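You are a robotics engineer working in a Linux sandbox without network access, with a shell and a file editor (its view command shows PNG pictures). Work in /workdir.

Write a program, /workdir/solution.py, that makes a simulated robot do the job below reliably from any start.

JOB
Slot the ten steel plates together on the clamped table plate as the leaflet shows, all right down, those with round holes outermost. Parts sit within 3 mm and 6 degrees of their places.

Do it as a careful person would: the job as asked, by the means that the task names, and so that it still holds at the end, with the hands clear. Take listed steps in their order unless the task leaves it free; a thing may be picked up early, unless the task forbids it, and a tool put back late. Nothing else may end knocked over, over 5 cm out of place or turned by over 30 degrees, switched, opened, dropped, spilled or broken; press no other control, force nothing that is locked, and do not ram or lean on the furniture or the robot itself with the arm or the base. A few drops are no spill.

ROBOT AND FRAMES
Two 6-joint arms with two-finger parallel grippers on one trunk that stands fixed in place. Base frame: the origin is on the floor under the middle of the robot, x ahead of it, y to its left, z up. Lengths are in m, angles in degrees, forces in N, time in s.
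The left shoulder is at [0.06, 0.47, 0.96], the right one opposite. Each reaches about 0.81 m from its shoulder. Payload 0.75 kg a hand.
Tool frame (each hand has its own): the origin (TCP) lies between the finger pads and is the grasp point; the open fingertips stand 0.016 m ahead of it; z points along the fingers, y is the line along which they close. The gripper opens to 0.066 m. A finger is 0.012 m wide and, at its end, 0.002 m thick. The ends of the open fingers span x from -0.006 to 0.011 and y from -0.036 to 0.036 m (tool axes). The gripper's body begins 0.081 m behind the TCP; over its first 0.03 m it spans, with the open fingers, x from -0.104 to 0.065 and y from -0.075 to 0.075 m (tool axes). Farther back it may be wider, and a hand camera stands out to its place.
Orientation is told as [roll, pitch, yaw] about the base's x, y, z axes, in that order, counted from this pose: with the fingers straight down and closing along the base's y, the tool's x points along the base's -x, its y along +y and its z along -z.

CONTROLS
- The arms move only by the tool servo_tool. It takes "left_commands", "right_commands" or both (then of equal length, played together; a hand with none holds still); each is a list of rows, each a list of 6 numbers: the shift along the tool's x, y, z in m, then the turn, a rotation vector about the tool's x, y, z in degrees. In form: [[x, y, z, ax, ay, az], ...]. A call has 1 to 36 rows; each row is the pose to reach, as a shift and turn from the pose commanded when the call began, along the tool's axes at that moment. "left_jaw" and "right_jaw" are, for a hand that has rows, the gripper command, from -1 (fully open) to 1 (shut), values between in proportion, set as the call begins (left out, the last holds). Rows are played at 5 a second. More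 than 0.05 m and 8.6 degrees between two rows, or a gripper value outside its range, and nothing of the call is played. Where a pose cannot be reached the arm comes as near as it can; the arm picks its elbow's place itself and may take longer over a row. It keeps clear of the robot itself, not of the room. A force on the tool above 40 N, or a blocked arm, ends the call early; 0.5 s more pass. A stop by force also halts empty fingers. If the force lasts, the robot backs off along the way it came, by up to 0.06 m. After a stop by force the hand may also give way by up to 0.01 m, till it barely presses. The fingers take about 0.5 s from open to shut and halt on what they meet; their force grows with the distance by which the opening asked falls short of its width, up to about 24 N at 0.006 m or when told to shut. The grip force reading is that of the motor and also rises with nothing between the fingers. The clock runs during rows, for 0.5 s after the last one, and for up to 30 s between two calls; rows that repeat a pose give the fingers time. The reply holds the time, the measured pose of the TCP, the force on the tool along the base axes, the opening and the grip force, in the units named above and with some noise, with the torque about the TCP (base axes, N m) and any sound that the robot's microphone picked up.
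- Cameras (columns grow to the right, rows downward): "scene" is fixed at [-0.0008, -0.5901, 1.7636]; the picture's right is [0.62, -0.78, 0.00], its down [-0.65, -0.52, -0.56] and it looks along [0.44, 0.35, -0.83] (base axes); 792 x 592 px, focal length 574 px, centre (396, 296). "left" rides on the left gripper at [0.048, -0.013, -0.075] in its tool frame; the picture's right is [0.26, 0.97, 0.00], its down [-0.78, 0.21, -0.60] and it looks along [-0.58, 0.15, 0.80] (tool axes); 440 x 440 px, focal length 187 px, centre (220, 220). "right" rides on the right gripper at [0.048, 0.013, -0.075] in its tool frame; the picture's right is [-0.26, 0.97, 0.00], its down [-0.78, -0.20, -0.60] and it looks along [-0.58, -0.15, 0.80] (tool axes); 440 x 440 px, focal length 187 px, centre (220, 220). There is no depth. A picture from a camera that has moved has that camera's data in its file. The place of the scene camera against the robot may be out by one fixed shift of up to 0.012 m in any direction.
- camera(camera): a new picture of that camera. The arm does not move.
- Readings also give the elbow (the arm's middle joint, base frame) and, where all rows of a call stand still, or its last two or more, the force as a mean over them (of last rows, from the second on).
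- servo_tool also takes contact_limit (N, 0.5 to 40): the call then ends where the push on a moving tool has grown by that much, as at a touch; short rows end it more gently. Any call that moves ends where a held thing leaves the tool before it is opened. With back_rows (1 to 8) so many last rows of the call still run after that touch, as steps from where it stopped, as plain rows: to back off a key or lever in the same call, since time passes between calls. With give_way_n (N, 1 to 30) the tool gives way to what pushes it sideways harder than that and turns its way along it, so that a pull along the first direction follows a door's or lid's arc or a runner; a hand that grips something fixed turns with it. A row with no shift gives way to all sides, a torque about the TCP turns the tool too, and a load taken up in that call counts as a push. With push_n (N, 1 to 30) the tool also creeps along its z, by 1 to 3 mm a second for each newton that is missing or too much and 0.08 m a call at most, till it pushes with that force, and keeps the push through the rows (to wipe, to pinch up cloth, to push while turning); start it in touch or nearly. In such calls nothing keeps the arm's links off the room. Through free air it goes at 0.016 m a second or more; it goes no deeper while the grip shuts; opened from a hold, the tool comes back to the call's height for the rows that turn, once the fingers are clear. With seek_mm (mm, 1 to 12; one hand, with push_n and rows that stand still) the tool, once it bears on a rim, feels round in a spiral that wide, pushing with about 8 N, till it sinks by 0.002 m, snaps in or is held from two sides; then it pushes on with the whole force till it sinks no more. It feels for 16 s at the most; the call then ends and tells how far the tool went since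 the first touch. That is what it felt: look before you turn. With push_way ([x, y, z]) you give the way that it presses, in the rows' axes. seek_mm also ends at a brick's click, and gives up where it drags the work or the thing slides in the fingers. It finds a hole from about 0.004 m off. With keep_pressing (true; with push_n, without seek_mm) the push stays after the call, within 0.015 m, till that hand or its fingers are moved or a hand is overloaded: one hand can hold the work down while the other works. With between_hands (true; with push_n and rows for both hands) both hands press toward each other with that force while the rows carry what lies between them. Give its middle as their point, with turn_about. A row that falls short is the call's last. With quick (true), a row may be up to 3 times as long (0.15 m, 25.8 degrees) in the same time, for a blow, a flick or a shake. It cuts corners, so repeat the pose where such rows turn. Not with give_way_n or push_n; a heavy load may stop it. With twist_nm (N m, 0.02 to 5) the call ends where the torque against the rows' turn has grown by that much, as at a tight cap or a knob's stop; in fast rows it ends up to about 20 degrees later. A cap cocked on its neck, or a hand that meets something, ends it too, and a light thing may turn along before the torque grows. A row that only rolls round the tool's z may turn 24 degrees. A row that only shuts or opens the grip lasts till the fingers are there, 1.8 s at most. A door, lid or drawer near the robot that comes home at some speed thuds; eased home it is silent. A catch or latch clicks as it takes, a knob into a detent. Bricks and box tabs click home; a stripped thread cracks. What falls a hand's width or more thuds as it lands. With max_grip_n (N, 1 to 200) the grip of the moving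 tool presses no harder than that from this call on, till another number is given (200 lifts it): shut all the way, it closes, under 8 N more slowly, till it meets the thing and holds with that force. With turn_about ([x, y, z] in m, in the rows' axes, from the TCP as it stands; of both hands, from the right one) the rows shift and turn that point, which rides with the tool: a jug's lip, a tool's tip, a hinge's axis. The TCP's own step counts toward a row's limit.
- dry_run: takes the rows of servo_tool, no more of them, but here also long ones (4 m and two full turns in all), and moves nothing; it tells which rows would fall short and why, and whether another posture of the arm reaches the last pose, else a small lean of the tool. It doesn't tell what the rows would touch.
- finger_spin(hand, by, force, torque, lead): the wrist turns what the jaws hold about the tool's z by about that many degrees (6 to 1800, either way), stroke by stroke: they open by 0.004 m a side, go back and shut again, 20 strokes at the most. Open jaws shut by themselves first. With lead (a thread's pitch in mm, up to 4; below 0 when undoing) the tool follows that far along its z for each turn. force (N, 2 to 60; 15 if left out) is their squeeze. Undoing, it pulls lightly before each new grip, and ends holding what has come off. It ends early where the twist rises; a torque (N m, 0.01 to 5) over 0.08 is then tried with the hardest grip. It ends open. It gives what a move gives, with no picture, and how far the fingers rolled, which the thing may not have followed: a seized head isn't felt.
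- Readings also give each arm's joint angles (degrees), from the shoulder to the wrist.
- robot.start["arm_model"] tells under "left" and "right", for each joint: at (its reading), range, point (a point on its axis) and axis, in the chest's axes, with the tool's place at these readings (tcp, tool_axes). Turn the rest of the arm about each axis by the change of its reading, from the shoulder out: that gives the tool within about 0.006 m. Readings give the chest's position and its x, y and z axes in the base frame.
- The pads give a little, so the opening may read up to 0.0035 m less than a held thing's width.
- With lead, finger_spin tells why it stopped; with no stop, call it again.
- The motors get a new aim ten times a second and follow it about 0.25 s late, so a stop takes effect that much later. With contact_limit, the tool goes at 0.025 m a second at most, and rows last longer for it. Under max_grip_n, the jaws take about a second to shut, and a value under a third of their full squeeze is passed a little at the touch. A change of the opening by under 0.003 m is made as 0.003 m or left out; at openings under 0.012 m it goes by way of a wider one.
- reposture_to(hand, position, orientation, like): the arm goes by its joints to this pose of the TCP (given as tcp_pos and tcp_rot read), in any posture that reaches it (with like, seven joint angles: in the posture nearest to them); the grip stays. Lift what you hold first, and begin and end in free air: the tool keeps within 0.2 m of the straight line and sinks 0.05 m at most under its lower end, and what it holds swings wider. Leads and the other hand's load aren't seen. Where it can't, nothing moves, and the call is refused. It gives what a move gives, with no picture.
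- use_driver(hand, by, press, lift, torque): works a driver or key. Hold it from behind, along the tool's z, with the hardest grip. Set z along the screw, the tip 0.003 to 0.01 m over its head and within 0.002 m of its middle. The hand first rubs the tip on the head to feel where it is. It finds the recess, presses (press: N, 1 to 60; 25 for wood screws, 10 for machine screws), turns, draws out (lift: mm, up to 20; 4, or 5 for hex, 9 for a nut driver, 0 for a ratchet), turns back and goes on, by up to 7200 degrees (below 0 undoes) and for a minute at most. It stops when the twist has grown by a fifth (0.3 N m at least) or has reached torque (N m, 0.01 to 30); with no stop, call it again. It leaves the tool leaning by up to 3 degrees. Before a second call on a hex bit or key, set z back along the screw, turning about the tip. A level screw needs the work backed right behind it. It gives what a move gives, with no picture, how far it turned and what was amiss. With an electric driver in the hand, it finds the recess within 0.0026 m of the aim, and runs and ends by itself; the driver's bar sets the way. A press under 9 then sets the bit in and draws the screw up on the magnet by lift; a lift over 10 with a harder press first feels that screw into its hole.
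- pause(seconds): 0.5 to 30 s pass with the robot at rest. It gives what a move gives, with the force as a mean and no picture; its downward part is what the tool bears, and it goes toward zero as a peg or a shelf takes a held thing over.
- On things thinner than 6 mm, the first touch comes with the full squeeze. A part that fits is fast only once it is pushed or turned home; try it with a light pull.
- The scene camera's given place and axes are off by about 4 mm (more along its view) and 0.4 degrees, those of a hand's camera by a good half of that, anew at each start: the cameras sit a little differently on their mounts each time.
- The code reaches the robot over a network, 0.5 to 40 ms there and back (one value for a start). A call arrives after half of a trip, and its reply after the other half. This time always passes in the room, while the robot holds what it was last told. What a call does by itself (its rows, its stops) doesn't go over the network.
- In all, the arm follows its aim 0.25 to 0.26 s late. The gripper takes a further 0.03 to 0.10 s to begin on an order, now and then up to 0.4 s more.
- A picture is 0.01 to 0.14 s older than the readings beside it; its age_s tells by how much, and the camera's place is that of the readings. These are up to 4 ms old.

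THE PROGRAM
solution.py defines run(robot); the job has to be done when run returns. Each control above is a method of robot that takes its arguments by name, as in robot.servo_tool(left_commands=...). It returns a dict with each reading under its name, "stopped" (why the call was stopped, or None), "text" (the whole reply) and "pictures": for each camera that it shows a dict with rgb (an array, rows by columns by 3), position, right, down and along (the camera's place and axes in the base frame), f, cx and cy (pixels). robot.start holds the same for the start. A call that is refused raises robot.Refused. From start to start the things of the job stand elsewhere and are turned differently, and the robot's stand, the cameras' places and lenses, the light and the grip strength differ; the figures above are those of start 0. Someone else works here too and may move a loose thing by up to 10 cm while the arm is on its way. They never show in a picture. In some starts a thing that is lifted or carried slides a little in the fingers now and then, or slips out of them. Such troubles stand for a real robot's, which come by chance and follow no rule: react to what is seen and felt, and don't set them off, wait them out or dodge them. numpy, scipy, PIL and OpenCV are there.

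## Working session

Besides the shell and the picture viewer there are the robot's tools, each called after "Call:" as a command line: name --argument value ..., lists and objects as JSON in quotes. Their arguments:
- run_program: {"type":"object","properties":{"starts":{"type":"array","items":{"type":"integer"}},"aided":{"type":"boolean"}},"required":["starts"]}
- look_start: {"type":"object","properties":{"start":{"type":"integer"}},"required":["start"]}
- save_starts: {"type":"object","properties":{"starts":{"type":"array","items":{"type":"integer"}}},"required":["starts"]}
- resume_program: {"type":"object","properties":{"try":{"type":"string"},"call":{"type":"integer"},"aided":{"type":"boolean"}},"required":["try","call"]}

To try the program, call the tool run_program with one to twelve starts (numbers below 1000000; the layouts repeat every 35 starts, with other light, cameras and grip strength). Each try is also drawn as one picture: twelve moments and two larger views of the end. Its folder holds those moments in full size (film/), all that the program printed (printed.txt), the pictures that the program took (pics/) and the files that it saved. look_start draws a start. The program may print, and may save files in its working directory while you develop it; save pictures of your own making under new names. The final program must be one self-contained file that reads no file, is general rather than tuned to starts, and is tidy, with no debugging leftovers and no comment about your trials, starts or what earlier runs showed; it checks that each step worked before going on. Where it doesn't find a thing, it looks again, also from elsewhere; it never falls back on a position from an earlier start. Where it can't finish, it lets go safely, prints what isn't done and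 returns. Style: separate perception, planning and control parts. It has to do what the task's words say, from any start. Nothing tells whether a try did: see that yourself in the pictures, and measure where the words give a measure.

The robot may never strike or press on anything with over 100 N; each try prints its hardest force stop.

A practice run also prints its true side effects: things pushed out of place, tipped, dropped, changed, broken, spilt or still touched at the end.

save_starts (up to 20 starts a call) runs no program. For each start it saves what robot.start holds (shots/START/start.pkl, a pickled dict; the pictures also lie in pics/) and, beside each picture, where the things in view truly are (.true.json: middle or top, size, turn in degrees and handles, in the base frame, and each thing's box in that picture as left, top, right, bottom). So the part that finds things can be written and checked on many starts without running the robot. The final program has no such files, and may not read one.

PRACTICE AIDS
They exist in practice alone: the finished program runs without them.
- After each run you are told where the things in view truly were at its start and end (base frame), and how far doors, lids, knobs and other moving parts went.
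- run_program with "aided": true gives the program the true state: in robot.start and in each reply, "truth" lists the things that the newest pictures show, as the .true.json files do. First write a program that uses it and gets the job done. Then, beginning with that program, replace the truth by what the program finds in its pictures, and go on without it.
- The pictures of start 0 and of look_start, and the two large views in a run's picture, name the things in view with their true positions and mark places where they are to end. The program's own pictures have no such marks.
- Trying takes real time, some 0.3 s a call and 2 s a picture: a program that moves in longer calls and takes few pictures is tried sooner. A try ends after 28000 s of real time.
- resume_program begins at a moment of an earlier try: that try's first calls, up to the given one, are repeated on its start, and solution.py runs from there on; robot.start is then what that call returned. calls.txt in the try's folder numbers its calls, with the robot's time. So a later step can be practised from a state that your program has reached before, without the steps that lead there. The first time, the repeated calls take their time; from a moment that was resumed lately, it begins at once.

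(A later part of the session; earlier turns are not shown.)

Call:
run_program --starts '[200,201,202,203,204,205,206,207,208,209]'

```text
start 200: the program ran to its end; ended at 978 s after 637 calls; force stops 0; side effects: none; picture: runs/047_start200/film.png
truly, at the start (base frame, m): long holed plate middle [0.606, 0.31, 0.77], turned -90.0 degrees; long plain rib middle [0.502, 0.31, 0.77], turned -90.0 degrees; long plain rib middle [0.658, 0.31, 0.77], turned -90.0 degrees; long holed plate middle [0.554, 0.31, 0.77], turned -90.0 degrees; short holed plate middle [0.58, -0.277, 0.773], turned 0.0 degrees; short plain rib middle [0.58, -0.185, 0.773], turned 0.0 degrees; short plain rib middle [0.58, -0.231, 0.773], turned 0.0 degrees; short plain rib middle [0.58, -0.323, 0.773], turned 0.0 degrees; short plain rib middle [0.58, -0.415, 0.773], turned 0.0 degrees; short holed plate middle [0.58, -0.369, 0.773], turned 0.0 degrees
truly, at the end (base frame, m): long holed plate middle [0.655, 0.005, 0.776], turned -90.0 degrees; long plain rib middle [0.555, 0.005, 0.776], turned -90.0 degrees; long plain rib middle [0.605, 0.005, 0.776], turned -90.0 degrees; long holed plate middle [0.505, 0.005, 0.776], turned -90.0 degrees; short holed plate middle [0.58, 0.13, 0.779], turned 0.0 degrees; short plain rib middle [0.58, -0.02, 0.779], turned 0.0 degrees; short plain rib middle [0.58, 0.03, 0.779], turned 0.0 degrees; short plain rib middle [0.58, 0.08, 0.779], turned 0.0 degrees; short plain rib middle [0.58, -0.07, 0.779], turned 0.0 degrees; short holed plate middle [0.58, -0.12, 0.779], turned 0.0 degrees
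All ten plates are slotted in and right down.

start 201: the program ran to its end; ended at 1086 s after 668 calls; force stops 0; side effects: none; picture: runs/047_start201/film.png
truly, at the start (base frame, m): long holed plate middle [0.606, 0.31, 0.77], turned -90.0 degrees; long plain rib middle [0.502, 0.31, 0.77], turned -90.0 degrees; long plain rib middle [0.658, 0.31, 0.77], turned -90.0 degrees; long holed plate middle [0.554, 0.31, 0.77], turned -90.0 degrees; short holed plate middle [0.58, -0.277, 0.773], turned 0.0 degrees; short plain rib middle [0.58, -0.185, 0.773], turned 0.0 degrees; short plain rib middle [0.58, -0.231, 0.773], turned 0.0 degrees; short plain rib middle [0.58, -0.323, 0.773], turned 0.0 degrees; short plain rib middle [0.58, -0.415, 0.773], turned 0.0 degrees; short holed plate middle [0.58, -0.369, 0.773], turned 0.0 degrees
truly, at the end (base frame, m): long holed plate middle [0.655, 0.005, 0.776], turned -90.0 degrees; long plain rib middle [0.555, 0.005, 0.776], turned -90.0 degrees; long plain rib middle [0.605, 0.005, 0.776], turned -90.0 degrees; long holed plate middle [0.505, 0.005, 0.776], turned -90.0 degrees; short holed plate middle [0.58, 0.13, 0.779], turned 0.0 degrees; short plain rib middle [0.58, -0.021, 0.779], turned 0.0 degrees; short plain rib middle [0.58, 0.03, 0.779], turned 0.0 degrees; short plain rib middle [0.58, 0.08, 0.779], turned 0.0 degrees; short plain rib middle [0.58, -0.07, 0.779], turned 0.0 degrees; short holed plate middle [0.58, -0.12, 0.779], turned 0.0 degrees; red tray middle [0.48, 0.67, 0.752], turned -90.0 degrees
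Looking again, since the right arm was stopped: stopped in row 6 (right hand): the held thing left the tool; the commanded pose is now the measured one
All ten plates are slotted in and right down.

start 202: the program ran to its end; ended at 1225 s after 705 calls; force stops 0; side effects: none; picture: runs/047_start202/film.png
truly, at the start (base frame, m): long holed plate middle [0.606, 0.31, 0.77], turned -90.0 degrees; long plain rib middle [0.502, 0.31, 0.77], turned -90.0 degrees; long plain rib middle [0.658, 0.31, 0.77], turned -90.0 degrees; long holed plate middle [0.554, 0.31, 0.77], turned -90.0 degrees; short holed plate middle [0.58, -0.277, 0.773], turned 0.0 degrees; short plain rib middle [0.58, -0.185, 0.773], turned 0.0 degrees; short plain rib middle [0.58, -0.231, 0.773], turned 0.0 degrees; short plain rib middle [0.58, -0.323, 0.773], turned 0.0 degrees; short plain rib middle [0.58, -0.415, 0.773], turned 0.0 degrees; short holed plate middle [0.58, -0.369, 0.773], turned 0.0 degrees; green tray middle [0.6, -0.625, 0.757], turned -90.0 degrees
truly, at the end (base frame, m): long holed plate middle [0.655, 0.005, 0.776], turned -90.0 degrees; long plain rib middle [0.555, 0.005, 0.776], turned -90.0 degrees; long plain rib middle [0.605, 0.005, 0.776], turned -90.0 degrees; long holed plate middle [0.505, 0.005, 0.776], turned -90.0 degrees; short holed plate middle [0.58, 0.13, 0.779], turned 0.0 degrees; short plain rib middle [0.58, -0.021, 0.779], turned 0.0 degrees; short plain rib middle [0.58, 0.03, 0.779], turned 0.0 degrees; short plain rib middle [0.58, 0.08, 0.779], turned 0.0 degrees; short plain rib middle [0.58, -0.071, 0.779], turned 0.0 degrees; short holed plate middle [0.58, -0.12, 0.779], turned 0.0 degrees
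Looking again, since the left arm was stopped: stopped in row 7 (left hand): the held thing left the tool; the commanded pose is now the measured one
Looking again, since the right arm was stopped: stopped in row 8 (right hand): the held thing left the tool; the commanded pose is now the measured one
All ten plates are slotted in and right down.

start 203: the program ran to its end; ended at 997 s after 605 calls; force stops 0; side effects: none; picture: runs/047_start203/film.png
truly, at the start (base frame, m): long holed plate middle [0.606, 0.31, 0.77], turned -90.0 degrees; long plain rib middle [0.502, 0.31, 0.77], turned -90.0 degrees; long plain rib middle [0.658, 0.31, 0.77], turned -90.0 degrees; long holed plate middle [0.554, 0.31, 0.77], turned -90.0 degrees; short holed plate middle [0.58, -0.277, 0.773], turned 0.0 degrees; short plain rib middle [0.58, -0.185, 0.773], turned 0.0 degrees; short plain rib middle [0.58, -0.231, 0.773], turned 0.0 degrees; short plain rib middle [0.58, -0.323, 0.773], turned 0.0 degrees; short plain rib middle [0.58, -0.415, 0.773], turned 0.0 degrees; short holed plate middle [0.58, -0.369, 0.773], turned 0.0 degrees; green tray middle [0.6, -0.625, 0.757], turned -90.0 degrees
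truly, at the end (base frame, m): long holed plate middle [0.655, 0.005, 0.776], turned -90.0 degrees; long plain rib middle [0.555, 0.005, 0.776], turned -90.0 degrees; long plain rib middle [0.605, 0.005, 0.776], turned -90.0 degrees; long holed plate middle [0.505, 0.005, 0.776], turned -90.0 degrees; short holed plate middle [0.58, 0.131, 0.779], turned 0.0 degrees; short plain rib middle [0.58, -0.019, 0.779], turned 0.0 degrees; short plain rib middle [0.58, 0.031, 0.779], turned 0.0 degrees; short plain rib middle [0.58, 0.081, 0.779], turned 0.0 degrees; short plain rib middle [0.58, -0.07, 0.779], turned 0.0 degrees; short holed plate middle [0.58, -0.12, 0.779], turned 0.0 degrees; green tray middle [0.6, -0.625, 0.757], turned -90.0 degrees; red tray middle [0.48, 0.67, 0.752], turned -90.0 degrees
Looking again, since the right arm was stopped: stopped in row 7 (right hand): the held thing left the tool; the commanded pose is now the measured one
All ten plates are slotted in and right down.

start 204: the program ran to its end; ended at 1009 s after 620 calls; force stops 0; side effects: none; picture: runs/047_start204/film.png
truly, at the start (base frame, m): long holed plate middle [0.606, 0.31, 0.77], turned -90.0 degrees; long plain rib middle [0.502, 0.31, 0.77], turned -90.0 degrees; long plain rib middle [0.658, 0.31, 0.77], turned -90.0 degrees; long holed plate middle [0.554, 0.31, 0.77], turned -90.0 degrees; short holed plate middle [0.58, -0.277, 0.773], turned 0.0 degrees; short plain rib middle [0.58, -0.185, 0.773], turned 0.0 degrees; short plain rib middle [0.58, -0.231, 0.773], turned 0.0 degrees; short plain rib middle [0.58, -0.323, 0.773], turned 0.0 degrees; short plain rib middle [0.58, -0.415, 0.773], turned 0.0 degrees; short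 holed plate middle [0.58, -0.369, 0.773], turned 0.0 degrees; silver nozzle middle [0.45, 0.82, 0.897], turned -90.0 degrees; red tray middle [0.48, 0.67, 0.752], turned -90.0 degrees; burnt insulator middle [0.43, 0.93, 0.746], turned -90.0 degrees; green tray middle [0.6, -0.625, 0.757], turned -90.0 degrees
truly, at the end (base frame, m): long holed plate middle [0.655, 0.005, 0.776], turned -90.0 degrees; long plain rib middle [0.555, 0.005, 0.776], turned -90.0 degrees; long plain rib middle [0.605, 0.005, 0.776], turned -90.0 degrees; long holed plate middle [0.505, 0.005, 0.776], turned -90.0 degrees; short holed plate middle [0.579, 0.13, 0.779], turned 0.0 degrees; short plain rib middle [0.58, -0.02, 0.779], turned 0.0 degrees; short plain rib middle [0.58, 0.03, 0.779], turned 0.0 degrees; short plain rib middle [0.58, 0.08, 0.779], turned 0.0 degrees; short plain rib middle [0.58, -0.07, 0.779], turned 0.0 degrees; short holed plate middle [0.58, -0.12, 0.779], turned 0.0 degrees; green tray middle [0.6, -0.625, 0.757], turned -90.0 degrees
Looking again, since the right arm was stopped: stopped in row 8 (right hand): the held thing left the tool; the commanded pose is now the measured one
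All ten plates are slotted in and right down.

start 205: the program ran to its end; ended at 887 s after 552 calls; force stops 0; side effects: none; picture: runs/047_start205/film.png
truly, at the start (base frame, m): long holed plate middle [0.606, 0.31, 0.77], turned -90.0 degrees; long plain rib middle [0.502, 0.31, 0.77], turned -90.0 degrees; long plain rib middle [0.658, 0.31, 0.77], turned -90.0 degrees; long holed plate middle [0.554, 0.31, 0.77], turned -90.0 degrees; short holed plate middle [0.58, -0.277, 0.773], turned 0.0 degrees; short plain rib middle [0.58, -0.185, 0.773], turned 0.0 degrees; short plain rib middle [0.58, -0.231, 0.773], turned 0.0 degrees; short plain rib middle [0.58, -0.323, 0.773], turned 0.0 degrees; short plain rib middle [0.58, -0.415, 0.773], turned 0.0 degrees; short holed plate middle [0.58, -0.369, 0.773], turned 0.0 degrees
truly, at the end (base frame, m): long holed plate middle [0.655, 0.006, 0.776], turned -90.0 degrees; long plain rib middle [0.555, 0.005, 0.776], turned -90.0 degrees; long plain rib middle [0.605, 0.005, 0.776], turned -90.0 degrees; long holed plate middle [0.505, 0.005, 0.776], turned -90.0 degrees; short holed plate middle [0.58, 0.131, 0.779], turned 0.0 degrees; short plain rib middle [0.58, -0.02, 0.779], turned 0.0 degrees; short plain rib middle [0.58, 0.03, 0.779], turned 0.0 degrees; short plain rib middle [0.58, 0.081, 0.779], turned 0.0 degrees; short plain rib middle [0.58, -0.07, 0.779], turned 0.0 degrees; short holed plate middle [0.58, -0.12, 0.779], turned 0.0 degrees
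All ten plates are slotted in and right down.

start 206: the program ran to its end; ended at 931 s after 586 calls; force stops 0; side effects: none; picture: runs/047_start206/film.png
truly, at the start (base frame, m): long holed plate middle [0.606, 0.31, 0.77], turned -90.0 degrees; long plain rib middle [0.502, 0.31, 0.77], turned -90.0 degrees; long plain rib middle [0.658, 0.31, 0.77], turned -90.0 degrees; long holed plate middle [0.554, 0.31, 0.77], turned -90.0 degrees; short holed plate middle [0.58, -0.277, 0.773], turned 0.0 degrees; short plain rib middle [0.58, -0.185, 0.773], turned 0.0 degrees; short plain rib middle [0.58, -0.231, 0.773], turned 0.0 degrees; short plain rib middle [0.58, -0.323, 0.773], turned 0.0 degrees; short plain rib middle [0.58, -0.415, 0.773], turned 0.0 degrees; short holed plate middle [0.58, -0.369, 0.773], turned 0.0 degrees; silver nozzle middle [0.45, 0.82, 0.897], turned -90.0 degrees; red tray middle [0.48, 0.67, 0.752], turned -90.0 degrees; burnt insulator middle [0.43, 0.93, 0.746], turned -90.0 degrees
truly, at the end (base frame, m): long holed plate middle [0.655, 0.006, 0.776], turned -90.0 degrees; long plain rib middle [0.555, 0.006, 0.776], turned -90.0 degrees; long plain rib middle [0.605, 0.006, 0.776], turned -90.0 degrees; long holed plate middle [0.505, 0.006, 0.776], turned -90.0 degrees; short holed plate middle [0.58, 0.131, 0.779], turned 0.0 degrees; short plain rib middle [0.58, -0.02, 0.779], turned 0.0 degrees; short plain rib middle [0.58, 0.03, 0.779], turned 0.0 degrees; short plain rib middle [0.58, 0.081, 0.779], turned 0.0 degrees; short plain rib middle [0.58, -0.07, 0.779], turned 0.0 degrees; short holed plate middle [0.58, -0.119, 0.779], turned 0.0 degrees; red tray middle [0.48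, 0.67, 0.752], turned -90.0 degrees
All ten plates are slotted in and right down.

start 207: the program ran to its end; ended at 1131 s after 713 calls; force stops 0; side effects: none; picture: runs/047_start207/film.png
truly, at the start (base frame, m): long holed plate middle [0.606, 0.31, 0.77], turned -90.0 degrees; long plain rib middle [0.502, 0.31, 0.77], turned -90.0 degrees; long plain rib middle [0.658, 0.31, 0.77], turned -90.0 degrees; long holed plate middle [0.554, 0.31, 0.77], turned -90.0 degrees; short holed plate middle [0.58, -0.277, 0.773], turned 0.0 degrees; short plain rib middle [0.58, -0.185, 0.773], turned 0.0 degrees; short plain rib middle [0.58, -0.231, 0.773], turned 0.0 degrees; short plain rib middle [0.58, -0.323, 0.773], turned 0.0 degrees; short plain rib middle [0.58, -0.415, 0.773], turned 0.0 degrees; short holed plate middle [0.58, -0.369, 0.773], turned 0.0 degrees
truly, at the end (base frame, m): long holed plate middle [0.655, 0.005, 0.776], turned -90.0 degrees; long plain rib middle [0.555, 0.005, 0.776], turned -90.0 degrees; long plain rib middle [0.605, 0.005, 0.776], turned -90.0 degrees; long holed plate middle [0.505, 0.005, 0.776], turned -90.0 degrees; short holed plate middle [0.58, 0.13, 0.779], turned 0.0 degrees; short plain rib middle [0.58, -0.02, 0.779], turned 0.0 degrees; short plain rib middle [0.58, 0.03, 0.779], turned 0.0 degrees; short plain rib middle [0.58, 0.08, 0.779], turned 0.0 degrees; short plain rib middle [0.58, -0.07, 0.779], turned 0.0 degrees; short holed plate middle [0.58, -0.12, 0.779], turned 0.0 degrees
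Once more, since a short plate did not go down
All ten plates are slotted in and right down.

start 208: the program ran to its end; ended at 1047 s after 627 calls; force stops 0; side effects: none; picture: runs/047_start208/film.png
truly, at the start (base frame, m): long holed plate middle [0.606, 0.31, 0.77], turned -90.0 degrees; long plain rib middle [0.502, 0.31, 0.77], turned -90.0 degrees; long plain rib middle [0.658, 0.31, 0.77], turned -90.0 degrees; long holed plate middle [0.554, 0.31, 0.77], turned -90.0 degrees; short holed plate middle [0.58, -0.277, 0.773], turned 0.0 degrees; short plain rib middle [0.58, -0.185, 0.773], turned 0.0 degrees; short plain rib middle [0.58, -0.231, 0.773], turned 0.0 degrees; short plain rib middle [0.58, -0.323, 0.773], turned 0.0 degrees; short plain rib middle [0.58, -0.415, 0.773], turned 0.0 degrees; short holed plate middle [0.58, -0.369, 0.773], turned 0.0 degrees
truly, at the end (base frame, m): long holed plate middle [0.655, 0.005, 0.776], turned -90.0 degrees; long plain rib middle [0.555, 0.005, 0.776], turned -90.0 degrees; long plain rib middle [0.605, 0.005, 0.776], turned -90.0 degrees; long holed plate middle [0.505, 0.005, 0.776], turned -90.0 degrees; short holed plate middle [0.579, 0.13, 0.779], turned 0.0 degrees; short plain rib middle [0.58, -0.02, 0.779], turned 0.0 degrees; short plain rib middle [0.58, 0.03, 0.779], turned 0.0 degrees; short plain rib middle [0.58, 0.08, 0.779], turned 0.0 degrees; short plain rib middle [0.58, -0.07, 0.779], turned 0.0 degrees; short holed plate middle [0.58, -0.12, 0.779], turned 0.0 degrees
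Looking again, since the right arm was stopped: stopped in row 7 (right hand): the held thing left the tool; the commanded pose is now the measured one
All ten plates are slotted in and right down.

start 209: the program ran to its end; ended at 987 s after 641 calls; force stops 0; side effects: none; picture: runs/047_start209/film.png
truly, at the start (base frame, m): long holed plate middle [0.606, 0.31, 0.77], turned -90.0 degrees; long plain rib middle [0.502, 0.31, 0.77], turned -90.0 degrees; long plain rib middle [0.658, 0.31, 0.77], turned -90.0 degrees; long holed plate middle [0.554, 0.31, 0.77], turned -90.0 degrees; short holed plate middle [0.58, -0.277, 0.773], turned 0.0 degrees; short plain rib middle [0.58, -0.185, 0.773], turned 0.0 degrees; short plain rib middle [0.58, -0.231, 0.773], turned 0.0 degrees; short plain rib middle [0.58, -0.323, 0.773], turned 0.0 degrees; short plain rib middle [0.58, -0.415, 0.773], turned 0.0 degrees; short holed plate middle [0.58, -0.369, 0.773], turned 0.0 degrees; silver nozzle middle [0.45, 0.82, 0.897], turned -90.0 degrees; red tray middle [0.48, 0.67, 0.752], turned -90.0 degrees; burnt insulator middle [0.43, 0.93, 0.746], turned -90.0 degrees
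truly, at the end (base frame, m): long holed plate middle [0.655, 0.005, 0.776], turned -90.0 degrees; long plain rib middle [0.555, 0.005, 0.776], turned -90.0 degrees; long plain rib middle [0.605, 0.005, 0.776], turned -90.0 degrees; long holed plate middle [0.505, 0.005, 0.776], turned -90.0 degrees; short holed plate middle [0.58, 0.13, 0.779], turned 0.0 degrees; short plain rib middle [0.58, -0.02, 0.779], turned 0.0 degrees; short plain rib middle [0.58, 0.03, 0.779], turned 0.0 degrees; short plain rib middle [0.58, 0.08, 0.779], turned 0.0 degrees; short plain rib middle [0.58, -0.07, 0.779], turned 0.0 degrees; short holed plate middle [0.58, -0.12, 0.779], turned 0.0 degrees; red tray middle [0.48, 0.67, 0.752], turned -90.0 degrees
All ten plates are slotted in and right down.
```

View /workdir/runs/047_start202/film.png

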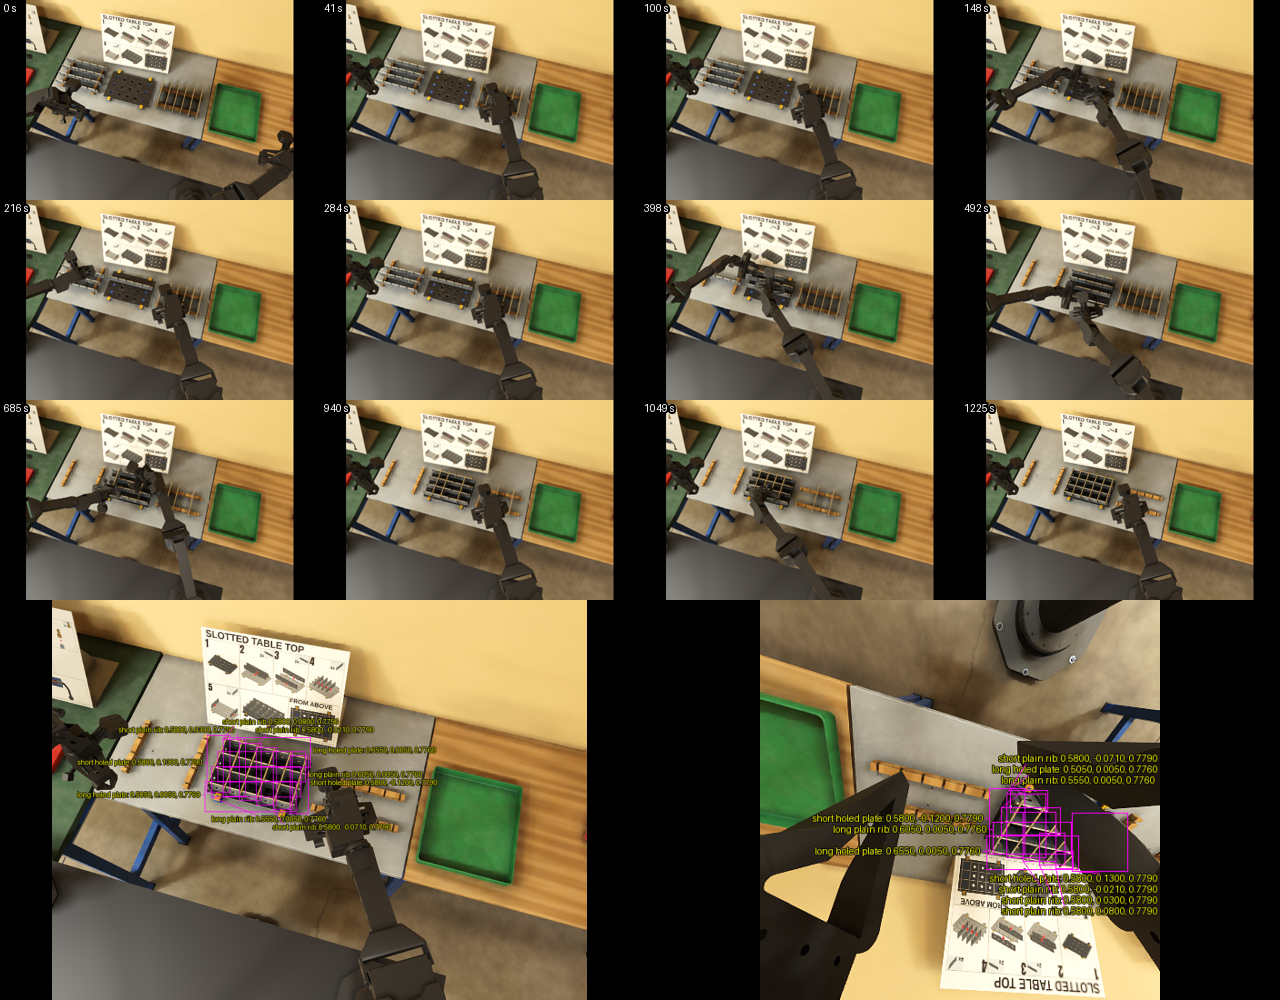

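```bash
cd /workdir; cp solution.py solution_v41_final.py; ls runs/047_start202 runs/047_start202/film
```

```text
runs/047_start202:
calls.txt
film
film.png
pics
printed.txt
solution.py

runs/047_start202/film:
00_0s.png
01_41s.png
02_100s.png
03_148s.png
04_216s.png
05_284s.png
06_398s.png
07_492s.png
08_685s.png
09_940s.png
10_1049s.png
11_1225s.png
```

Call:
run_program --starts '[210,211,212,213,214,215,216,217,218,219,220,221]'

```text
start 210: the program ran to its end; ended at 909 s after 555 calls; force stops 0; side effects: none; picture: runs/048_start210/film.png
truly, at the start (base frame, m): long holed plate middle [0.606, 0.31, 0.77], turned -90.0 degrees; long plain rib middle [0.502, 0.31, 0.77], turned -90.0 degrees; long plain rib middle [0.658, 0.31, 0.77], turned -90.0 degrees; long holed plate middle [0.554, 0.31, 0.77], turned -90.0 degrees; short holed plate middle [0.58, -0.277, 0.773], turned 0.0 degrees; short plain rib middle [0.58, -0.185, 0.773], turned 0.0 degrees; short plain rib middle [0.58, -0.231, 0.773], turned 0.0 degrees; short plain rib middle [0.58, -0.323, 0.773], turned 0.0 degrees; short plain rib middle [0.58, -0.415, 0.773], turned 0.0 degrees; short holed plate middle [0.58, -0.369, 0.773], turned 0.0 degrees; copper contact tip middle [0.45, 0.82, 0.927], turned -90.0 degrees; silver nozzle middle [0.45, 0.82, 0.897], turned -90.0 degrees; red tray middle [0.48, 0.67, 0.752], turned -90.0 degrees; burnt insulator middle [0.43, 0.93, 0.746], turned -90.0 degrees; green tray middle [0.6, -0.625, 0.757], turned -90.0 degrees
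truly, at the end (base frame, m): long holed plate middle [0.655, 0.005, 0.776], turned -90.0 degrees; long plain rib middle [0.555, 0.005, 0.776], turned -90.0 degrees; long plain rib middle [0.605, 0.005, 0.776], turned -90.0 degrees; long holed plate middle [0.505, 0.005, 0.776], turned -90.0 degrees; short holed plate middle [0.58, 0.13, 0.779], turned 0.0 degrees; short plain rib middle [0.58, -0.02, 0.779], turned 0.0 degrees; short plain rib middle [0.58, 0.03, 0.779], turned 0.0 degrees; short plain rib middle [0.58, 0.08, 0.779], turned 0.0 degrees; short plain rib middle [0.58, -0.07, 0.779], turned 0.0 degrees; short holed plate middle [0.58, -0.12, 0.779], turned 0.0 degrees
All ten plates are slotted in and right down.

start 211: the program ran to its end; ended at 974 s after 607 calls; force stops 0; side effects: none; picture: runs/048_start211/film.png
truly, at the start (base frame, m): long holed plate middle [0.606, 0.31, 0.77], turned -90.0 degrees; long plain rib middle [0.502, 0.31, 0.77], turned -90.0 degrees; long plain rib middle [0.658, 0.31, 0.77], turned -90.0 degrees; long holed plate middle [0.554, 0.31, 0.77], turned -90.0 degrees; short holed plate middle [0.58, -0.277, 0.773], turned 0.0 degrees; short plain rib middle [0.58, -0.185, 0.773], turned 0.0 degrees; short plain rib middle [0.58, -0.231, 0.773], turned 0.0 degrees; short plain rib middle [0.58, -0.323, 0.773], turned 0.0 degrees; short plain rib middle [0.58, -0.415, 0.773], turned 0.0 degrees; short holed plate middle [0.58, -0.369, 0.773], turned 0.0 degrees
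truly, at the end (base frame, m): long holed plate middle [0.655, 0.005, 0.776], turned -90.0 degrees; long plain rib middle [0.555, 0.005, 0.776], turned -90.0 degrees; long plain rib middle [0.605, 0.005, 0.776], turned -90.0 degrees; long holed plate middle [0.505, 0.005, 0.776], turned -90.0 degrees; short holed plate middle [0.58, 0.131, 0.779], turned 0.0 degrees; short plain rib middle [0.58, -0.02, 0.779], turned 0.0 degrees; short plain rib middle [0.58, 0.03, 0.779], turned 0.0 degrees; short plain rib middle [0.58, 0.08, 0.779], turned 0.0 degrees; short plain rib middle [0.58, -0.07, 0.779], turned 0.0 degrees; short holed plate middle [0.58, -0.119, 0.779], turned 0.0 degrees; green tray middle [0.6, -0.625, 0.757], turned -90.0 degrees
All ten plates are slotted in and right down.

start 212: the program ran to its end; ended at 861 s after 380 calls; force stops 0; side effects: none; picture: runs/048_start212/film.png
truly, at the start (base frame, m): long holed plate middle [0.606, 0.31, 0.77], turned -90.0 degrees; long plain rib middle [0.502, 0.31, 0.77], turned -90.0 degrees; long plain rib middle [0.658, 0.31, 0.77], turned -90.0 degrees; long holed plate middle [0.554, 0.31, 0.77], turned -90.0 degrees; short holed plate middle [0.58, -0.277, 0.773], turned 0.0 degrees; short plain rib middle [0.58, -0.185, 0.773], turned 0.0 degrees; short plain rib middle [0.58, -0.231, 0.773], turned 0.0 degrees; short plain rib middle [0.58, -0.323, 0.773], turned 0.0 degrees; short plain rib middle [0.58, -0.415, 0.773], turned 0.0 degrees; short holed plate middle [0.58, -0.369, 0.773], turned 0.0 degrees
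truly, at the end (base frame, m): long holed plate middle [0.655, 0.006, 0.776], turned -90.0 degrees; long plain rib middle [0.555, 0.006, 0.776], turned -90.0 degrees; long plain rib middle [0.605, 0.006, 0.776], turned -90.0 degrees; long holed plate middle [0.622, 0.35, 0.745], turned -168.0 degrees; short holed plate middle [0.58, -0.277, 0.773], turned 0.0 degrees; short plain rib middle [0.58, -0.185, 0.773], turned 0.0 degrees; short plain rib middle [0.58, -0.231, 0.773], turned 0.0 degrees; short plain rib middle [0.58, -0.323, 0.773], turned 0.0 degrees; short plain rib middle [0.58, -0.415, 0.773], turned 0.0 degrees; short holed plate middle [0.58, -0.369, 0.773], turned 0.0 degrees
Looking again, since the left arm was stopped: stopped in row 10 (left hand): the held thing left the tool; the commanded pose is now the measured one
Looking again, since the left arm was stopped: stopped in row 17 (left hand): the held thing left the tool; the commanded pose is now the measured one
Looking again, since a fallen plate is hemmed in or out of reach
Looking again, since a fallen plate is hemmed in or out of reach
Looking again, since a fallen plate is hemmed in or out of reach
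Giving up, since a fallen plate is hemmed in or out of reach
Not done: 7 plates are not slotted in, and 0 are not right down.

start 213: the program ran to its end; ended at 963 s after 610 calls; force stops 0; side effects: none; picture: runs/048_start213/film.png
truly, at the start (base frame, m): long holed plate middle [0.606, 0.31, 0.77], turned -90.0 degrees; long plain rib middle [0.502, 0.31, 0.77], turned -90.0 degrees; long plain rib middle [0.658, 0.31, 0.77], turned -90.0 degrees; long holed plate middle [0.554, 0.31, 0.77], turned -90.0 degrees; short holed plate middle [0.58, -0.277, 0.773], turned 0.0 degrees; short plain rib middle [0.58, -0.185, 0.773], turned 0.0 degrees; short plain rib middle [0.58, -0.231, 0.773], turned 0.0 degrees; short plain rib middle [0.58, -0.323, 0.773], turned 0.0 degrees; short plain rib middle [0.58, -0.415, 0.773], turned 0.0 degrees; short holed plate middle [0.58, -0.369, 0.773], turned 0.0 degrees
truly, at the end (base frame, m): long holed plate middle [0.655, 0.006, 0.776], turned -90.0 degrees; long plain rib middle [0.555, 0.006, 0.776], turned -90.0 degrees; long plain rib middle [0.605, 0.005, 0.776], turned -90.0 degrees; long holed plate middle [0.505, 0.006, 0.776], turned -90.0 degrees; short holed plate middle [0.579, 0.131, 0.779], turned 0.0 degrees; short plain rib middle [0.58, -0.02, 0.779], turned 0.0 degrees; short plain rib middle [0.58, 0.031, 0.779], turned 0.0 degrees; short plain rib middle [0.58, 0.081, 0.779], turned 0.0 degrees; short plain rib middle [0.58, -0.07, 0.779], turned 0.0 degrees; short holed plate middle [0.58, -0.119, 0.779], turned 0.0 degrees; red tray middle [0.48, 0.67, 0.752], turned -90.0 degrees
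All ten plates are slotted in and right down.

start 214: the program ran to its end; ended at 1021 s after 646 calls; force stops 0; side effects: none; picture: runs/048_start214/film.png
truly, at the start (base frame, m): long holed plate middle [0.606, 0.31, 0.77], turned -90.0 degrees; long plain rib middle [0.502, 0.31, 0.77], turned -90.0 degrees; long plain rib middle [0.658, 0.31, 0.77], turned -90.0 degrees; long holed plate middle [0.554, 0.31, 0.77], turned -90.0 degrees; short holed plate middle [0.58, -0.277, 0.773], turned 0.0 degrees; short plain rib middle [0.58, -0.185, 0.773], turned 0.0 degrees; short plain rib middle [0.58, -0.231, 0.773], turned 0.0 degrees; short plain rib middle [0.58, -0.323, 0.773], turned 0.0 degrees; short plain rib middle [0.58, -0.415, 0.773], turned 0.0 degrees; short holed plate middle [0.58, -0.369, 0.773], turned 0.0 degrees; green tray middle [0.6, -0.625, 0.757], turned -90.0 degrees
truly, at the end (base frame, m): long holed plate middle [0.655, 0.005, 0.776], turned -90.0 degrees; long plain rib middle [0.555, 0.006, 0.776], turned -90.0 degrees; long plain rib middle [0.605, 0.005, 0.776], turned -90.0 degrees; long holed plate middle [0.505, 0.006, 0.776], turned -90.0 degrees; short holed plate middle [0.58, 0.13, 0.779], turned 0.0 degrees; short plain rib middle [0.58, -0.02, 0.779], turned 0.0 degrees; short plain rib middle [0.58, 0.03, 0.779], turned 0.0 degrees; short plain rib middle [0.58, 0.08, 0.779], turned 0.0 degrees; short plain rib middle [0.58, -0.07, 0.779], turned 0.0 degrees; short holed plate middle [0.58, -0.12, 0.779], turned 0.0 degrees; green tray middle [0.6, -0.625, 0.757], turned -90.0 degrees; red tray middle [0.48, 0.67, 0.752], turned -90.0 degrees
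All ten plates are slotted in and right down.

start 215: the program ran to its end; ended at 1037 s after 474 calls; force stops 6, the hardest at 62 N; side effects: none; picture: runs/048_start215/film.png
truly, at the start (base frame, m): long holed plate middle [0.606, 0.31, 0.77], turned -90.0 degrees; long plain rib middle [0.502, 0.31, 0.77], turned -90.0 degrees; long plain rib middle [0.658, 0.31, 0.77], turned -90.0 degrees; long holed plate middle [0.554, 0.31, 0.77], turned -90.0 degrees; short holed plate middle [0.58, -0.277, 0.773], turned 0.0 degrees; short plain rib middle [0.58, -0.185, 0.773], turned 0.0 degrees; short plain rib middle [0.58, -0.231, 0.773], turned 0.0 degrees; short plain rib middle [0.58, -0.323, 0.773], turned 0.0 degrees; short plain rib middle [0.58, -0.415, 0.773], turned 0.0 degrees; short holed plate middle [0.58, -0.369, 0.773], turned 0.0 degrees
truly, at the end (base frame, m): long holed plate middle [0.647, 0.095, 0.76], turned -95.0 degrees; long plain rib middle [0.555, 0.005, 0.776], turned -90.0 degrees; long plain rib middle [0.605, 0.005, 0.776], turned -90.0 degrees; long holed plate middle [0.554, 0.31, 0.77], turned -90.0 degrees; short holed plate middle [0.58, -0.277, 0.773], turned 0.0 degrees; short plain rib middle [0.58, -0.185, 0.773], turned 0.0 degrees; short plain rib middle [0.58, -0.231, 0.773], turned 0.0 degrees; short plain rib middle [0.58, -0.323, 0.773], turned 0.0 degrees; short plain rib middle [0.58, -0.415, 0.773], turned 0.0 degrees; short holed plate middle [0.58, -0.369, 0.773], turned 0.0 degrees
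Once more, since the left arm was stopped: stopped in row 9 (left hand): the force on the tool passed its limit at 40 N (the readings are from after the stop); the commanded pose is now the measured one
Looking again, since the left arm was stopped: stopped in row 9 (left hand): the held thing left the tool; the commanded pose is now the measured one
Looking again, since the left arm was stopped: stopped in row 1 (left hand): the force on the tool passed its limit at 51 N (the readings are from after the stop); the commanded pose is now the measured one
Looking again, since the left arm was stopped: stopped in row 1 (left hand): the force on the tool passed its limit at 62 N (the readings are from after the stop); the commanded pose is now the measured one
Looking again, since the left arm was stopped: stopped in row 1 (left hand): the force on the tool passed its limit at 53 N (the readings are from after the stop); the commanded pose is now the measured one
Looking again, since the left arm was stopped: stopped in row 1 (left hand): the force on the tool passed its limit at 59 N (the readings are from after the stop); the commanded pose is now the measured one
Giving up, since the left arm was stopped: stopped in row 1 (left hand): the force on the tool passed its limit at 52 N (the readings are from after the stop); the commanded pose is now the measured one
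Not done: 8 plates are not slotted in, and 0 are not right down.

start 216: the program ran to its end; ended at 917 s after 568 calls; force stops 0; side effects: none; picture: runs/048_start216/film.png
truly, at the start (base frame, m): long holed plate middle [0.606, 0.31, 0.77], turned -90.0 degrees; long plain rib middle [0.502, 0.31, 0.77], turned -90.0 degrees; long plain rib middle [0.658, 0.31, 0.77], turned -90.0 degrees; long holed plate middle [0.554, 0.31, 0.77], turned -90.0 degrees; short holed plate middle [0.58, -0.277, 0.773], turned 0.0 degrees; short plain rib middle [0.58, -0.185, 0.773], turned 0.0 degrees; short plain rib middle [0.58, -0.231, 0.773], turned 0.0 degrees; short plain rib middle [0.58, -0.323, 0.773], turned 0.0 degrees; short plain rib middle [0.58, -0.415, 0.773], turned 0.0 degrees; short holed plate middle [0.58, -0.369, 0.773], turned 0.0 degrees; silver nozzle middle [0.45, 0.82, 0.897], turned -90.0 degrees; red tray middle [0.48, 0.67, 0.752], turned -90.0 degrees; burnt insulator middle [0.43, 0.93, 0.746], turned -90.0 degrees
truly, at the end (base frame, m): long holed plate middle [0.655, 0.006, 0.776], turned -90.0 degrees; long plain rib middle [0.555, 0.005, 0.776], turned -90.0 degrees; long plain rib middle [0.605, 0.005, 0.776], turned -90.0 degrees; long holed plate middle [0.505, 0.005, 0.776], turned -90.0 degrees; short holed plate middle [0.58, 0.13, 0.779], turned 0.0 degrees; short plain rib middle [0.58, -0.019, 0.779], turned 0.0 degrees; short plain rib middle [0.58, 0.031, 0.779], turned 0.0 degrees; short plain rib middle [0.58, 0.081, 0.779], turned 0.0 degrees; short plain rib middle [0.58, -0.069, 0.779], turned 0.0 degrees; short holed plate middle [0.58, -0.119, 0.779], turned 0.0 degrees
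All ten plates are slotted in and right down.

start 217: the program ran to its end; ended at 1015 s after 610 calls; force stops 0; side effects: none; picture: runs/048_start217/film.png
truly, at the start (base frame, m): long holed plate middle [0.606, 0.31, 0.77], turned -90.0 degrees; long plain rib middle [0.502, 0.31, 0.77], turned -90.0 degrees; long plain rib middle [0.658, 0.31, 0.77], turned -90.0 degrees; long holed plate middle [0.554, 0.31, 0.77], turned -90.0 degrees; short holed plate middle [0.58, -0.277, 0.773], turned 0.0 degrees; short plain rib middle [0.58, -0.185, 0.773], turned 0.0 degrees; short plain rib middle [0.58, -0.231, 0.773], turned 0.0 degrees; short plain rib middle [0.58, -0.323, 0.773], turned 0.0 degrees; short plain rib middle [0.58, -0.415, 0.773], turned 0.0 degrees; short holed plate middle [0.58, -0.369, 0.773], turned 0.0 degrees; green tray middle [0.6, -0.625, 0.757], turned -90.0 degrees
truly, at the end (base frame, m): long holed plate middle [0.655, 0.006, 0.776], turned -90.0 degrees; long plain rib middle [0.555, 0.006, 0.776], turned -90.0 degrees; long plain rib middle [0.605, 0.006, 0.776], turned -90.0 degrees; long holed plate middle [0.505, 0.005, 0.776], turned -90.0 degrees; short holed plate middle [0.58, 0.131, 0.779], turned 0.0 degrees; short plain rib middle [0.58, -0.02, 0.779], turned 0.0 degrees; short plain rib middle [0.58, 0.031, 0.779], turned 0.0 degrees; short plain rib middle [0.58, 0.081, 0.779], turned 0.0 degrees; short plain rib middle [0.58, -0.069, 0.779], turned 0.0 degrees; short holed plate middle [0.58, -0.12, 0.779], turned 0.0 degrees
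Looking again, since the left arm was stopped: stopped in row 8 (left hand): the held thing left the tool; the commanded pose is now the measured one
All ten plates are slotted in and right down.

start 218: the program ran to its end; ended at 970 s after 609 calls; force stops 0; side effects: none; picture: runs/048_start218/film.png
truly, at the start (base frame, m): long holed plate middle [0.606, 0.31, 0.77], turned -90.0 degrees; long plain rib middle [0.502, 0.31, 0.77], turned -90.0 degrees; long plain rib middle [0.658, 0.31, 0.77], turned -90.0 degrees; long holed plate middle [0.554, 0.31, 0.77], turned -90.0 degrees; short holed plate middle [0.58, -0.277, 0.773], turned 0.0 degrees; short plain rib middle [0.58, -0.185, 0.773], turned 0.0 degrees; short plain rib middle [0.58, -0.231, 0.773], turned 0.0 degrees; short plain rib middle [0.58, -0.323, 0.773], turned 0.0 degrees; short plain rib middle [0.58, -0.415, 0.773], turned 0.0 degrees; short holed plate middle [0.58, -0.369, 0.773], turned 0.0 degrees
truly, at the end (base frame, m): long holed plate middle [0.655, 0.005, 0.776], turned -90.0 degrees; long plain rib middle [0.555, 0.005, 0.776], turned -90.0 degrees; long plain rib middle [0.605, 0.005, 0.776], turned -90.0 degrees; long holed plate middle [0.505, 0.005, 0.776], turned -90.0 degrees; short holed plate middle [0.579, 0.13, 0.779], turned 0.0 degrees; short plain rib middle [0.58, -0.02, 0.779], turned 0.0 degrees; short plain rib middle [0.58, 0.03, 0.779], turned 0.0 degrees; short plain rib middle [0.58, 0.08, 0.779], turned 0.0 degrees; short plain rib middle [0.58, -0.07, 0.779], turned 0.0 degrees; short holed plate middle [0.58, -0.12, 0.779], turned 0.0 degrees
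All ten plates are slotted in and right down.

start 219: the program ran to its end; ended at 1003 s after 624 calls; force stops 0; side effects: none; picture: runs/048_start219/film.png
truly, at the start (base frame, m): long holed plate middle [0.606, 0.31, 0.77], turned -90.0 degrees; long plain rib middle [0.502, 0.31, 0.77], turned -90.0 degrees; long plain rib middle [0.658, 0.31, 0.77], turned -90.0 degrees; long holed plate middle [0.554, 0.31, 0.77], turned -90.0 degrees; short holed plate middle [0.58, -0.277, 0.773], turned 0.0 degrees; short plain rib middle [0.58, -0.185, 0.773], turned 0.0 degrees; short plain rib middle [0.58, -0.231, 0.773], turned 0.0 degrees; short plain rib middle [0.58, -0.323, 0.773], turned 0.0 degrees; short plain rib middle [0.58, -0.415, 0.773], turned 0.0 degrees; short holed plate middle [0.58, -0.369, 0.773], turned 0.0 degrees
truly, at the end (base frame, m): long holed plate middle [0.655, 0.005, 0.776], turned -90.0 degrees; long plain rib middle [0.555, 0.006, 0.776], turned -90.0 degrees; long plain rib middle [0.605, 0.005, 0.776], turned -90.0 degrees; long holed plate middle [0.505, 0.006, 0.776], turned -90.0 degrees; short holed plate middle [0.581, 0.13, 0.779], turned 0.0 degrees; short plain rib middle [0.58, -0.02, 0.779], turned 0.0 degrees; short plain rib middle [0.58, 0.031, 0.779], turned 0.0 degrees; short plain rib middle [0.58, 0.081, 0.779], turned 0.0 degrees; short plain rib middle [0.58, -0.07, 0.779], turned 0.0 degrees; short holed plate middle [0.58, -0.12, 0.779], turned 0.0 degrees; green tray middle [0.6, -0.625, 0.757], turned -90.0 degrees
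All ten plates are slotted in and right down.

start 220: the program ran to its end; ended at 1018 s after 600 calls; force stops 0; side effects: none; picture: runs/048_start220/film.png
truly, at the start (base frame, m): long holed plate middle [0.606, 0.31, 0.77], turned -90.0 degrees; long plain rib middle [0.502, 0.31, 0.77], turned -90.0 degrees; long plain rib middle [0.658, 0.31, 0.77], turned -90.0 degrees; long holed plate middle [0.554, 0.31, 0.77], turned -90.0 degrees; short holed plate middle [0.58, -0.277, 0.773], turned 0.0 degrees; short plain rib middle [0.58, -0.185, 0.773], turned 0.0 degrees; short plain rib middle [0.58, -0.231, 0.773], turned 0.0 degrees; short plain rib middle [0.58, -0.323, 0.773], turned 0.0 degrees; short plain rib middle [0.58, -0.415, 0.773], turned 0.0 degrees; short holed plate middle [0.58, -0.369, 0.773], turned 0.0 degrees
truly, at the end (base frame, m): long holed plate middle [0.655, 0.005, 0.776], turned -90.0 degrees; long plain rib middle [0.555, 0.005, 0.776], turned -90.0 degrees; long plain rib middle [0.605, 0.005, 0.776], turned -90.0 degrees; long holed plate middle [0.505, 0.005, 0.776], turned -90.0 degrees; short holed plate middle [0.579, 0.13, 0.779], turned 0.0 degrees; short plain rib middle [0.58, -0.02, 0.779], turned 0.0 degrees; short plain rib middle [0.58, 0.03, 0.779], turned 0.0 degrees; short plain rib middle [0.58, 0.08, 0.779], turned 0.0 degrees; short plain rib middle [0.58, -0.07, 0.779], turned 0.0 degrees; short holed plate middle [0.58, -0.12, 0.779], turned 0.0 degrees; red tray middle [0.48, 0.67, 0.752], turned -90.0 degrees
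Looking again, since the left arm was stopped: stopped in row 5 (left hand): the held thing left the tool; the commanded pose is now the measured one
All ten plates are slotted in and right down.

start 221: the program ran to its end; ended at 973 s after 628 calls; force stops 0; side effects: none; picture: runs/048_start221/film.png
truly, at the start (base frame, m): long holed plate middle [0.606, 0.31, 0.77], turned -90.0 degrees; long plain rib middle [0.502, 0.31, 0.77], turned -90.0 degrees; long plain rib middle [0.658, 0.31, 0.77], turned -90.0 degrees; long holed plate middle [0.554, 0.31, 0.77], turned -90.0 degrees; short holed plate middle [0.58, -0.277, 0.773], turned 0.0 degrees; short plain rib middle [0.58, -0.185, 0.773], turned 0.0 degrees; short plain rib middle [0.58, -0.231, 0.773], turned 0.0 degrees; short plain rib middle [0.58, -0.323, 0.773], turned 0.0 degrees; short plain rib middle [0.58, -0.415, 0.773], turned 0.0 degrees; short holed plate middle [0.58, -0.369, 0.773], turned 0.0 degrees
truly, at the end (base frame, m): long holed plate middle [0.655, 0.006, 0.776], turned -90.0 degrees; long plain rib middle [0.555, 0.006, 0.776], turned -90.0 degrees; long plain rib middle [0.605, 0.006, 0.776], turned -90.0 degrees; long holed plate middle [0.505, 0.006, 0.776], turned -90.0 degrees; short holed plate middle [0.58, 0.131, 0.779], turned 0.0 degrees; short plain rib middle [0.58, -0.019, 0.779], turned 0.0 degrees; short plain rib middle [0.58, 0.03, 0.779], turned 0.0 degrees; short plain rib middle [0.58, 0.081, 0.779], turned 0.0 degrees; short plain rib middle [0.58, -0.069, 0.779], turned 0.0 degrees; short holed plate middle [0.58, -0.119, 0.779], turned 0.0 degrees; green tray middle [0.6, -0.625, 0.757], turned -90.0 degrees
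All ten plates are slotted in and right down.
```

View /workdir/runs/048_start215/film.png

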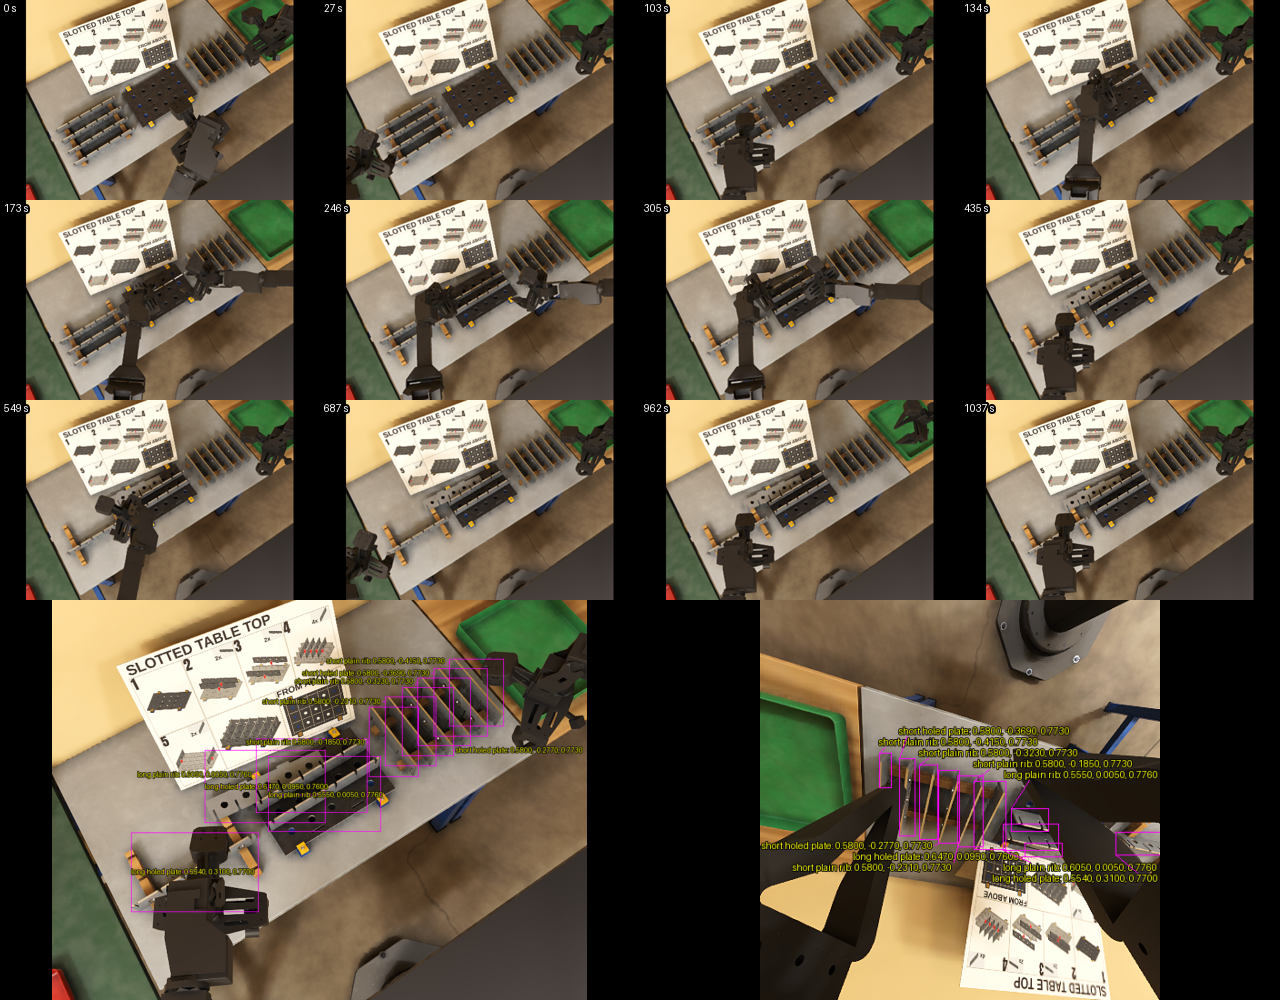

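```bash
cd /workdir; grep -n -i "stop" runs/048_start215/calls.txt | cut -c1-220; echo; grep -n -i "stop" runs/048_start212/calls.txt | cut -c1-220; sed -n 1,5p runs/048_start215/calls.txt | cut -c1-200; ls runs/048_start215/pics | wc -l;  ls runs/048_start215/pics | head; cat inj_resume.py
```

```text
1 2.8 s reposture_to
2 5.0 s reposture_to
3 5.0 s camera
4 12.1 s reposture_to
5 14.3 s reposture_to
354
000_left.json
000_left.png
000_right.json
000_right.png
000_scene.json
000_scene.png
003_scene.json
003_scene.png
008_left.json
008_left.png
ARM_MODEL={'left': {'at': [51.78, 16.46, 0.0, 77.24, 0.03, 87.04, 51.68], 'range': [[-175.0, 175.0], [-104.0, 70.0], [0.0, 0.0], [2.0, 178.0], [-175.0, 175.0], [-105.0, 126.0], [-175.0, 175.0]], 'point': [[0.06, 0.47, -0.048], [0.06, 0.47, 0.0], [0.06, 0.47, 0.0], [0.1479, 0.3583, 0.2708], [0.2714, 0.2016, 0.2579], [0.3332, 0.1232, 0.2514], [0.3323, 0.1242, 0.1467]], 'axis': [[0.0, 0.0, -1.0], [0.7856, 0.6187, 0.0], [0.0, 0.0, 0.0], [0.7856, 0.6187, 0.0], [-0.6175, 0.784, 0.0646], [0.7856, 0.6188, -0.0005], [0.0084, -0.0099, 0.9999]], 'slides': [False, False, False, False, False, False, False], 'tcp': [0.3316, 0.1251, 0.0517], 'tool_axes': [[-1.0, 0.0008, 0.0076], [0.0009, 1.0, 0.0099], [-0.0076, 0.0099, -0.9999]]}, 'right': {'at': [-47.55, 2.33, 0.0, 90.96, -0.01, 88.83, -47.6], 'range': [[-175.0, 175.0], [-104.0, 70.0], [0.0, 0.0], [2.0, 178.0], [-175.0, 175.0], [-105.0, 126.0], [-175.0, 175.0]], 'point': [[0.06, -0.47, -0.0481], [0.06, -0.47, 0.0], [0.06, -0.47, 0.0], [0.1084, -0.5229, 0.2973], [0.2432, -0.6702, 0.2858], [0.3106, -0.7439, 0.2801], [0.308, -0.741, 0.1754]], 'axis': [[0.0, 0.0, 1.0], [0.7378, 0.675, 0.0], [0.0, 0.0, 0.0], [0.7378, 0.675, 0.0], [0.6739, -0.7366, -0.0574], [0.7378, 0.675, -0.0001], [-0.025, 0.0272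, -0.9993]], 'slides': [False, False, False, False, False, False, False], 'tcp': [0.3057, -0.7385, 0.0805], 'tool_axes': [[-0.9997, -0.0004, 0.0242], [0.0002, 0.9996, 0.0272], [-0.0242, 0.0272, -0.9993]]}}

_init=Job.__init__
def init(j,robot):
    robot.start=dict(robot.start); say('start keys',list(robot.start)); robot.start.setdefault('arm_model',ARM_MODEL)
    pics={}
    for c in ('left','right','scene'): pics.update(robot.camera(camera=c)['pictures'])
    robot.start['pictures']=pics; _init(j,robot)
Job.__init__=init
STOP=[10]
def do(j):
    s=j.sight; s.table=Frame(pose((0.58,0.005,0.754)),shape=TABLE_SHAPE); seats=seats_in_order(s.table.world)
    things=[t for t in TRUTH if 'centre' in t and ('long' in t['name'] or 'short' in t['name'])]; say([(t['name'],t['centre'],t['tilt']) for t in things])
    for seat,length,holed in seats:
        if any(np.linalg.norm(apply(seat,MIDDLE)-t['centre'])<0.006 for t in things):
            p=Plate(seat,length,holed); p.seat=seat; s.plates.append(p); j.done.append(p)
    for t in things:
        if t['tilt']>45:
            L='long' in t['name']; j.upset=[Plate(pose((*t['centre'][:2],0.748))@turn('z',90*L)@shift(y=0.02),LONG if L else SHORT,'holed' in t['name'])]
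    j.find_plates(); n=len(j.done)
    for seat,length,holed in seats[n:n+STOP[0]]: j.fill(seat,length,holed)
    j.rest()
Job.do=do
```

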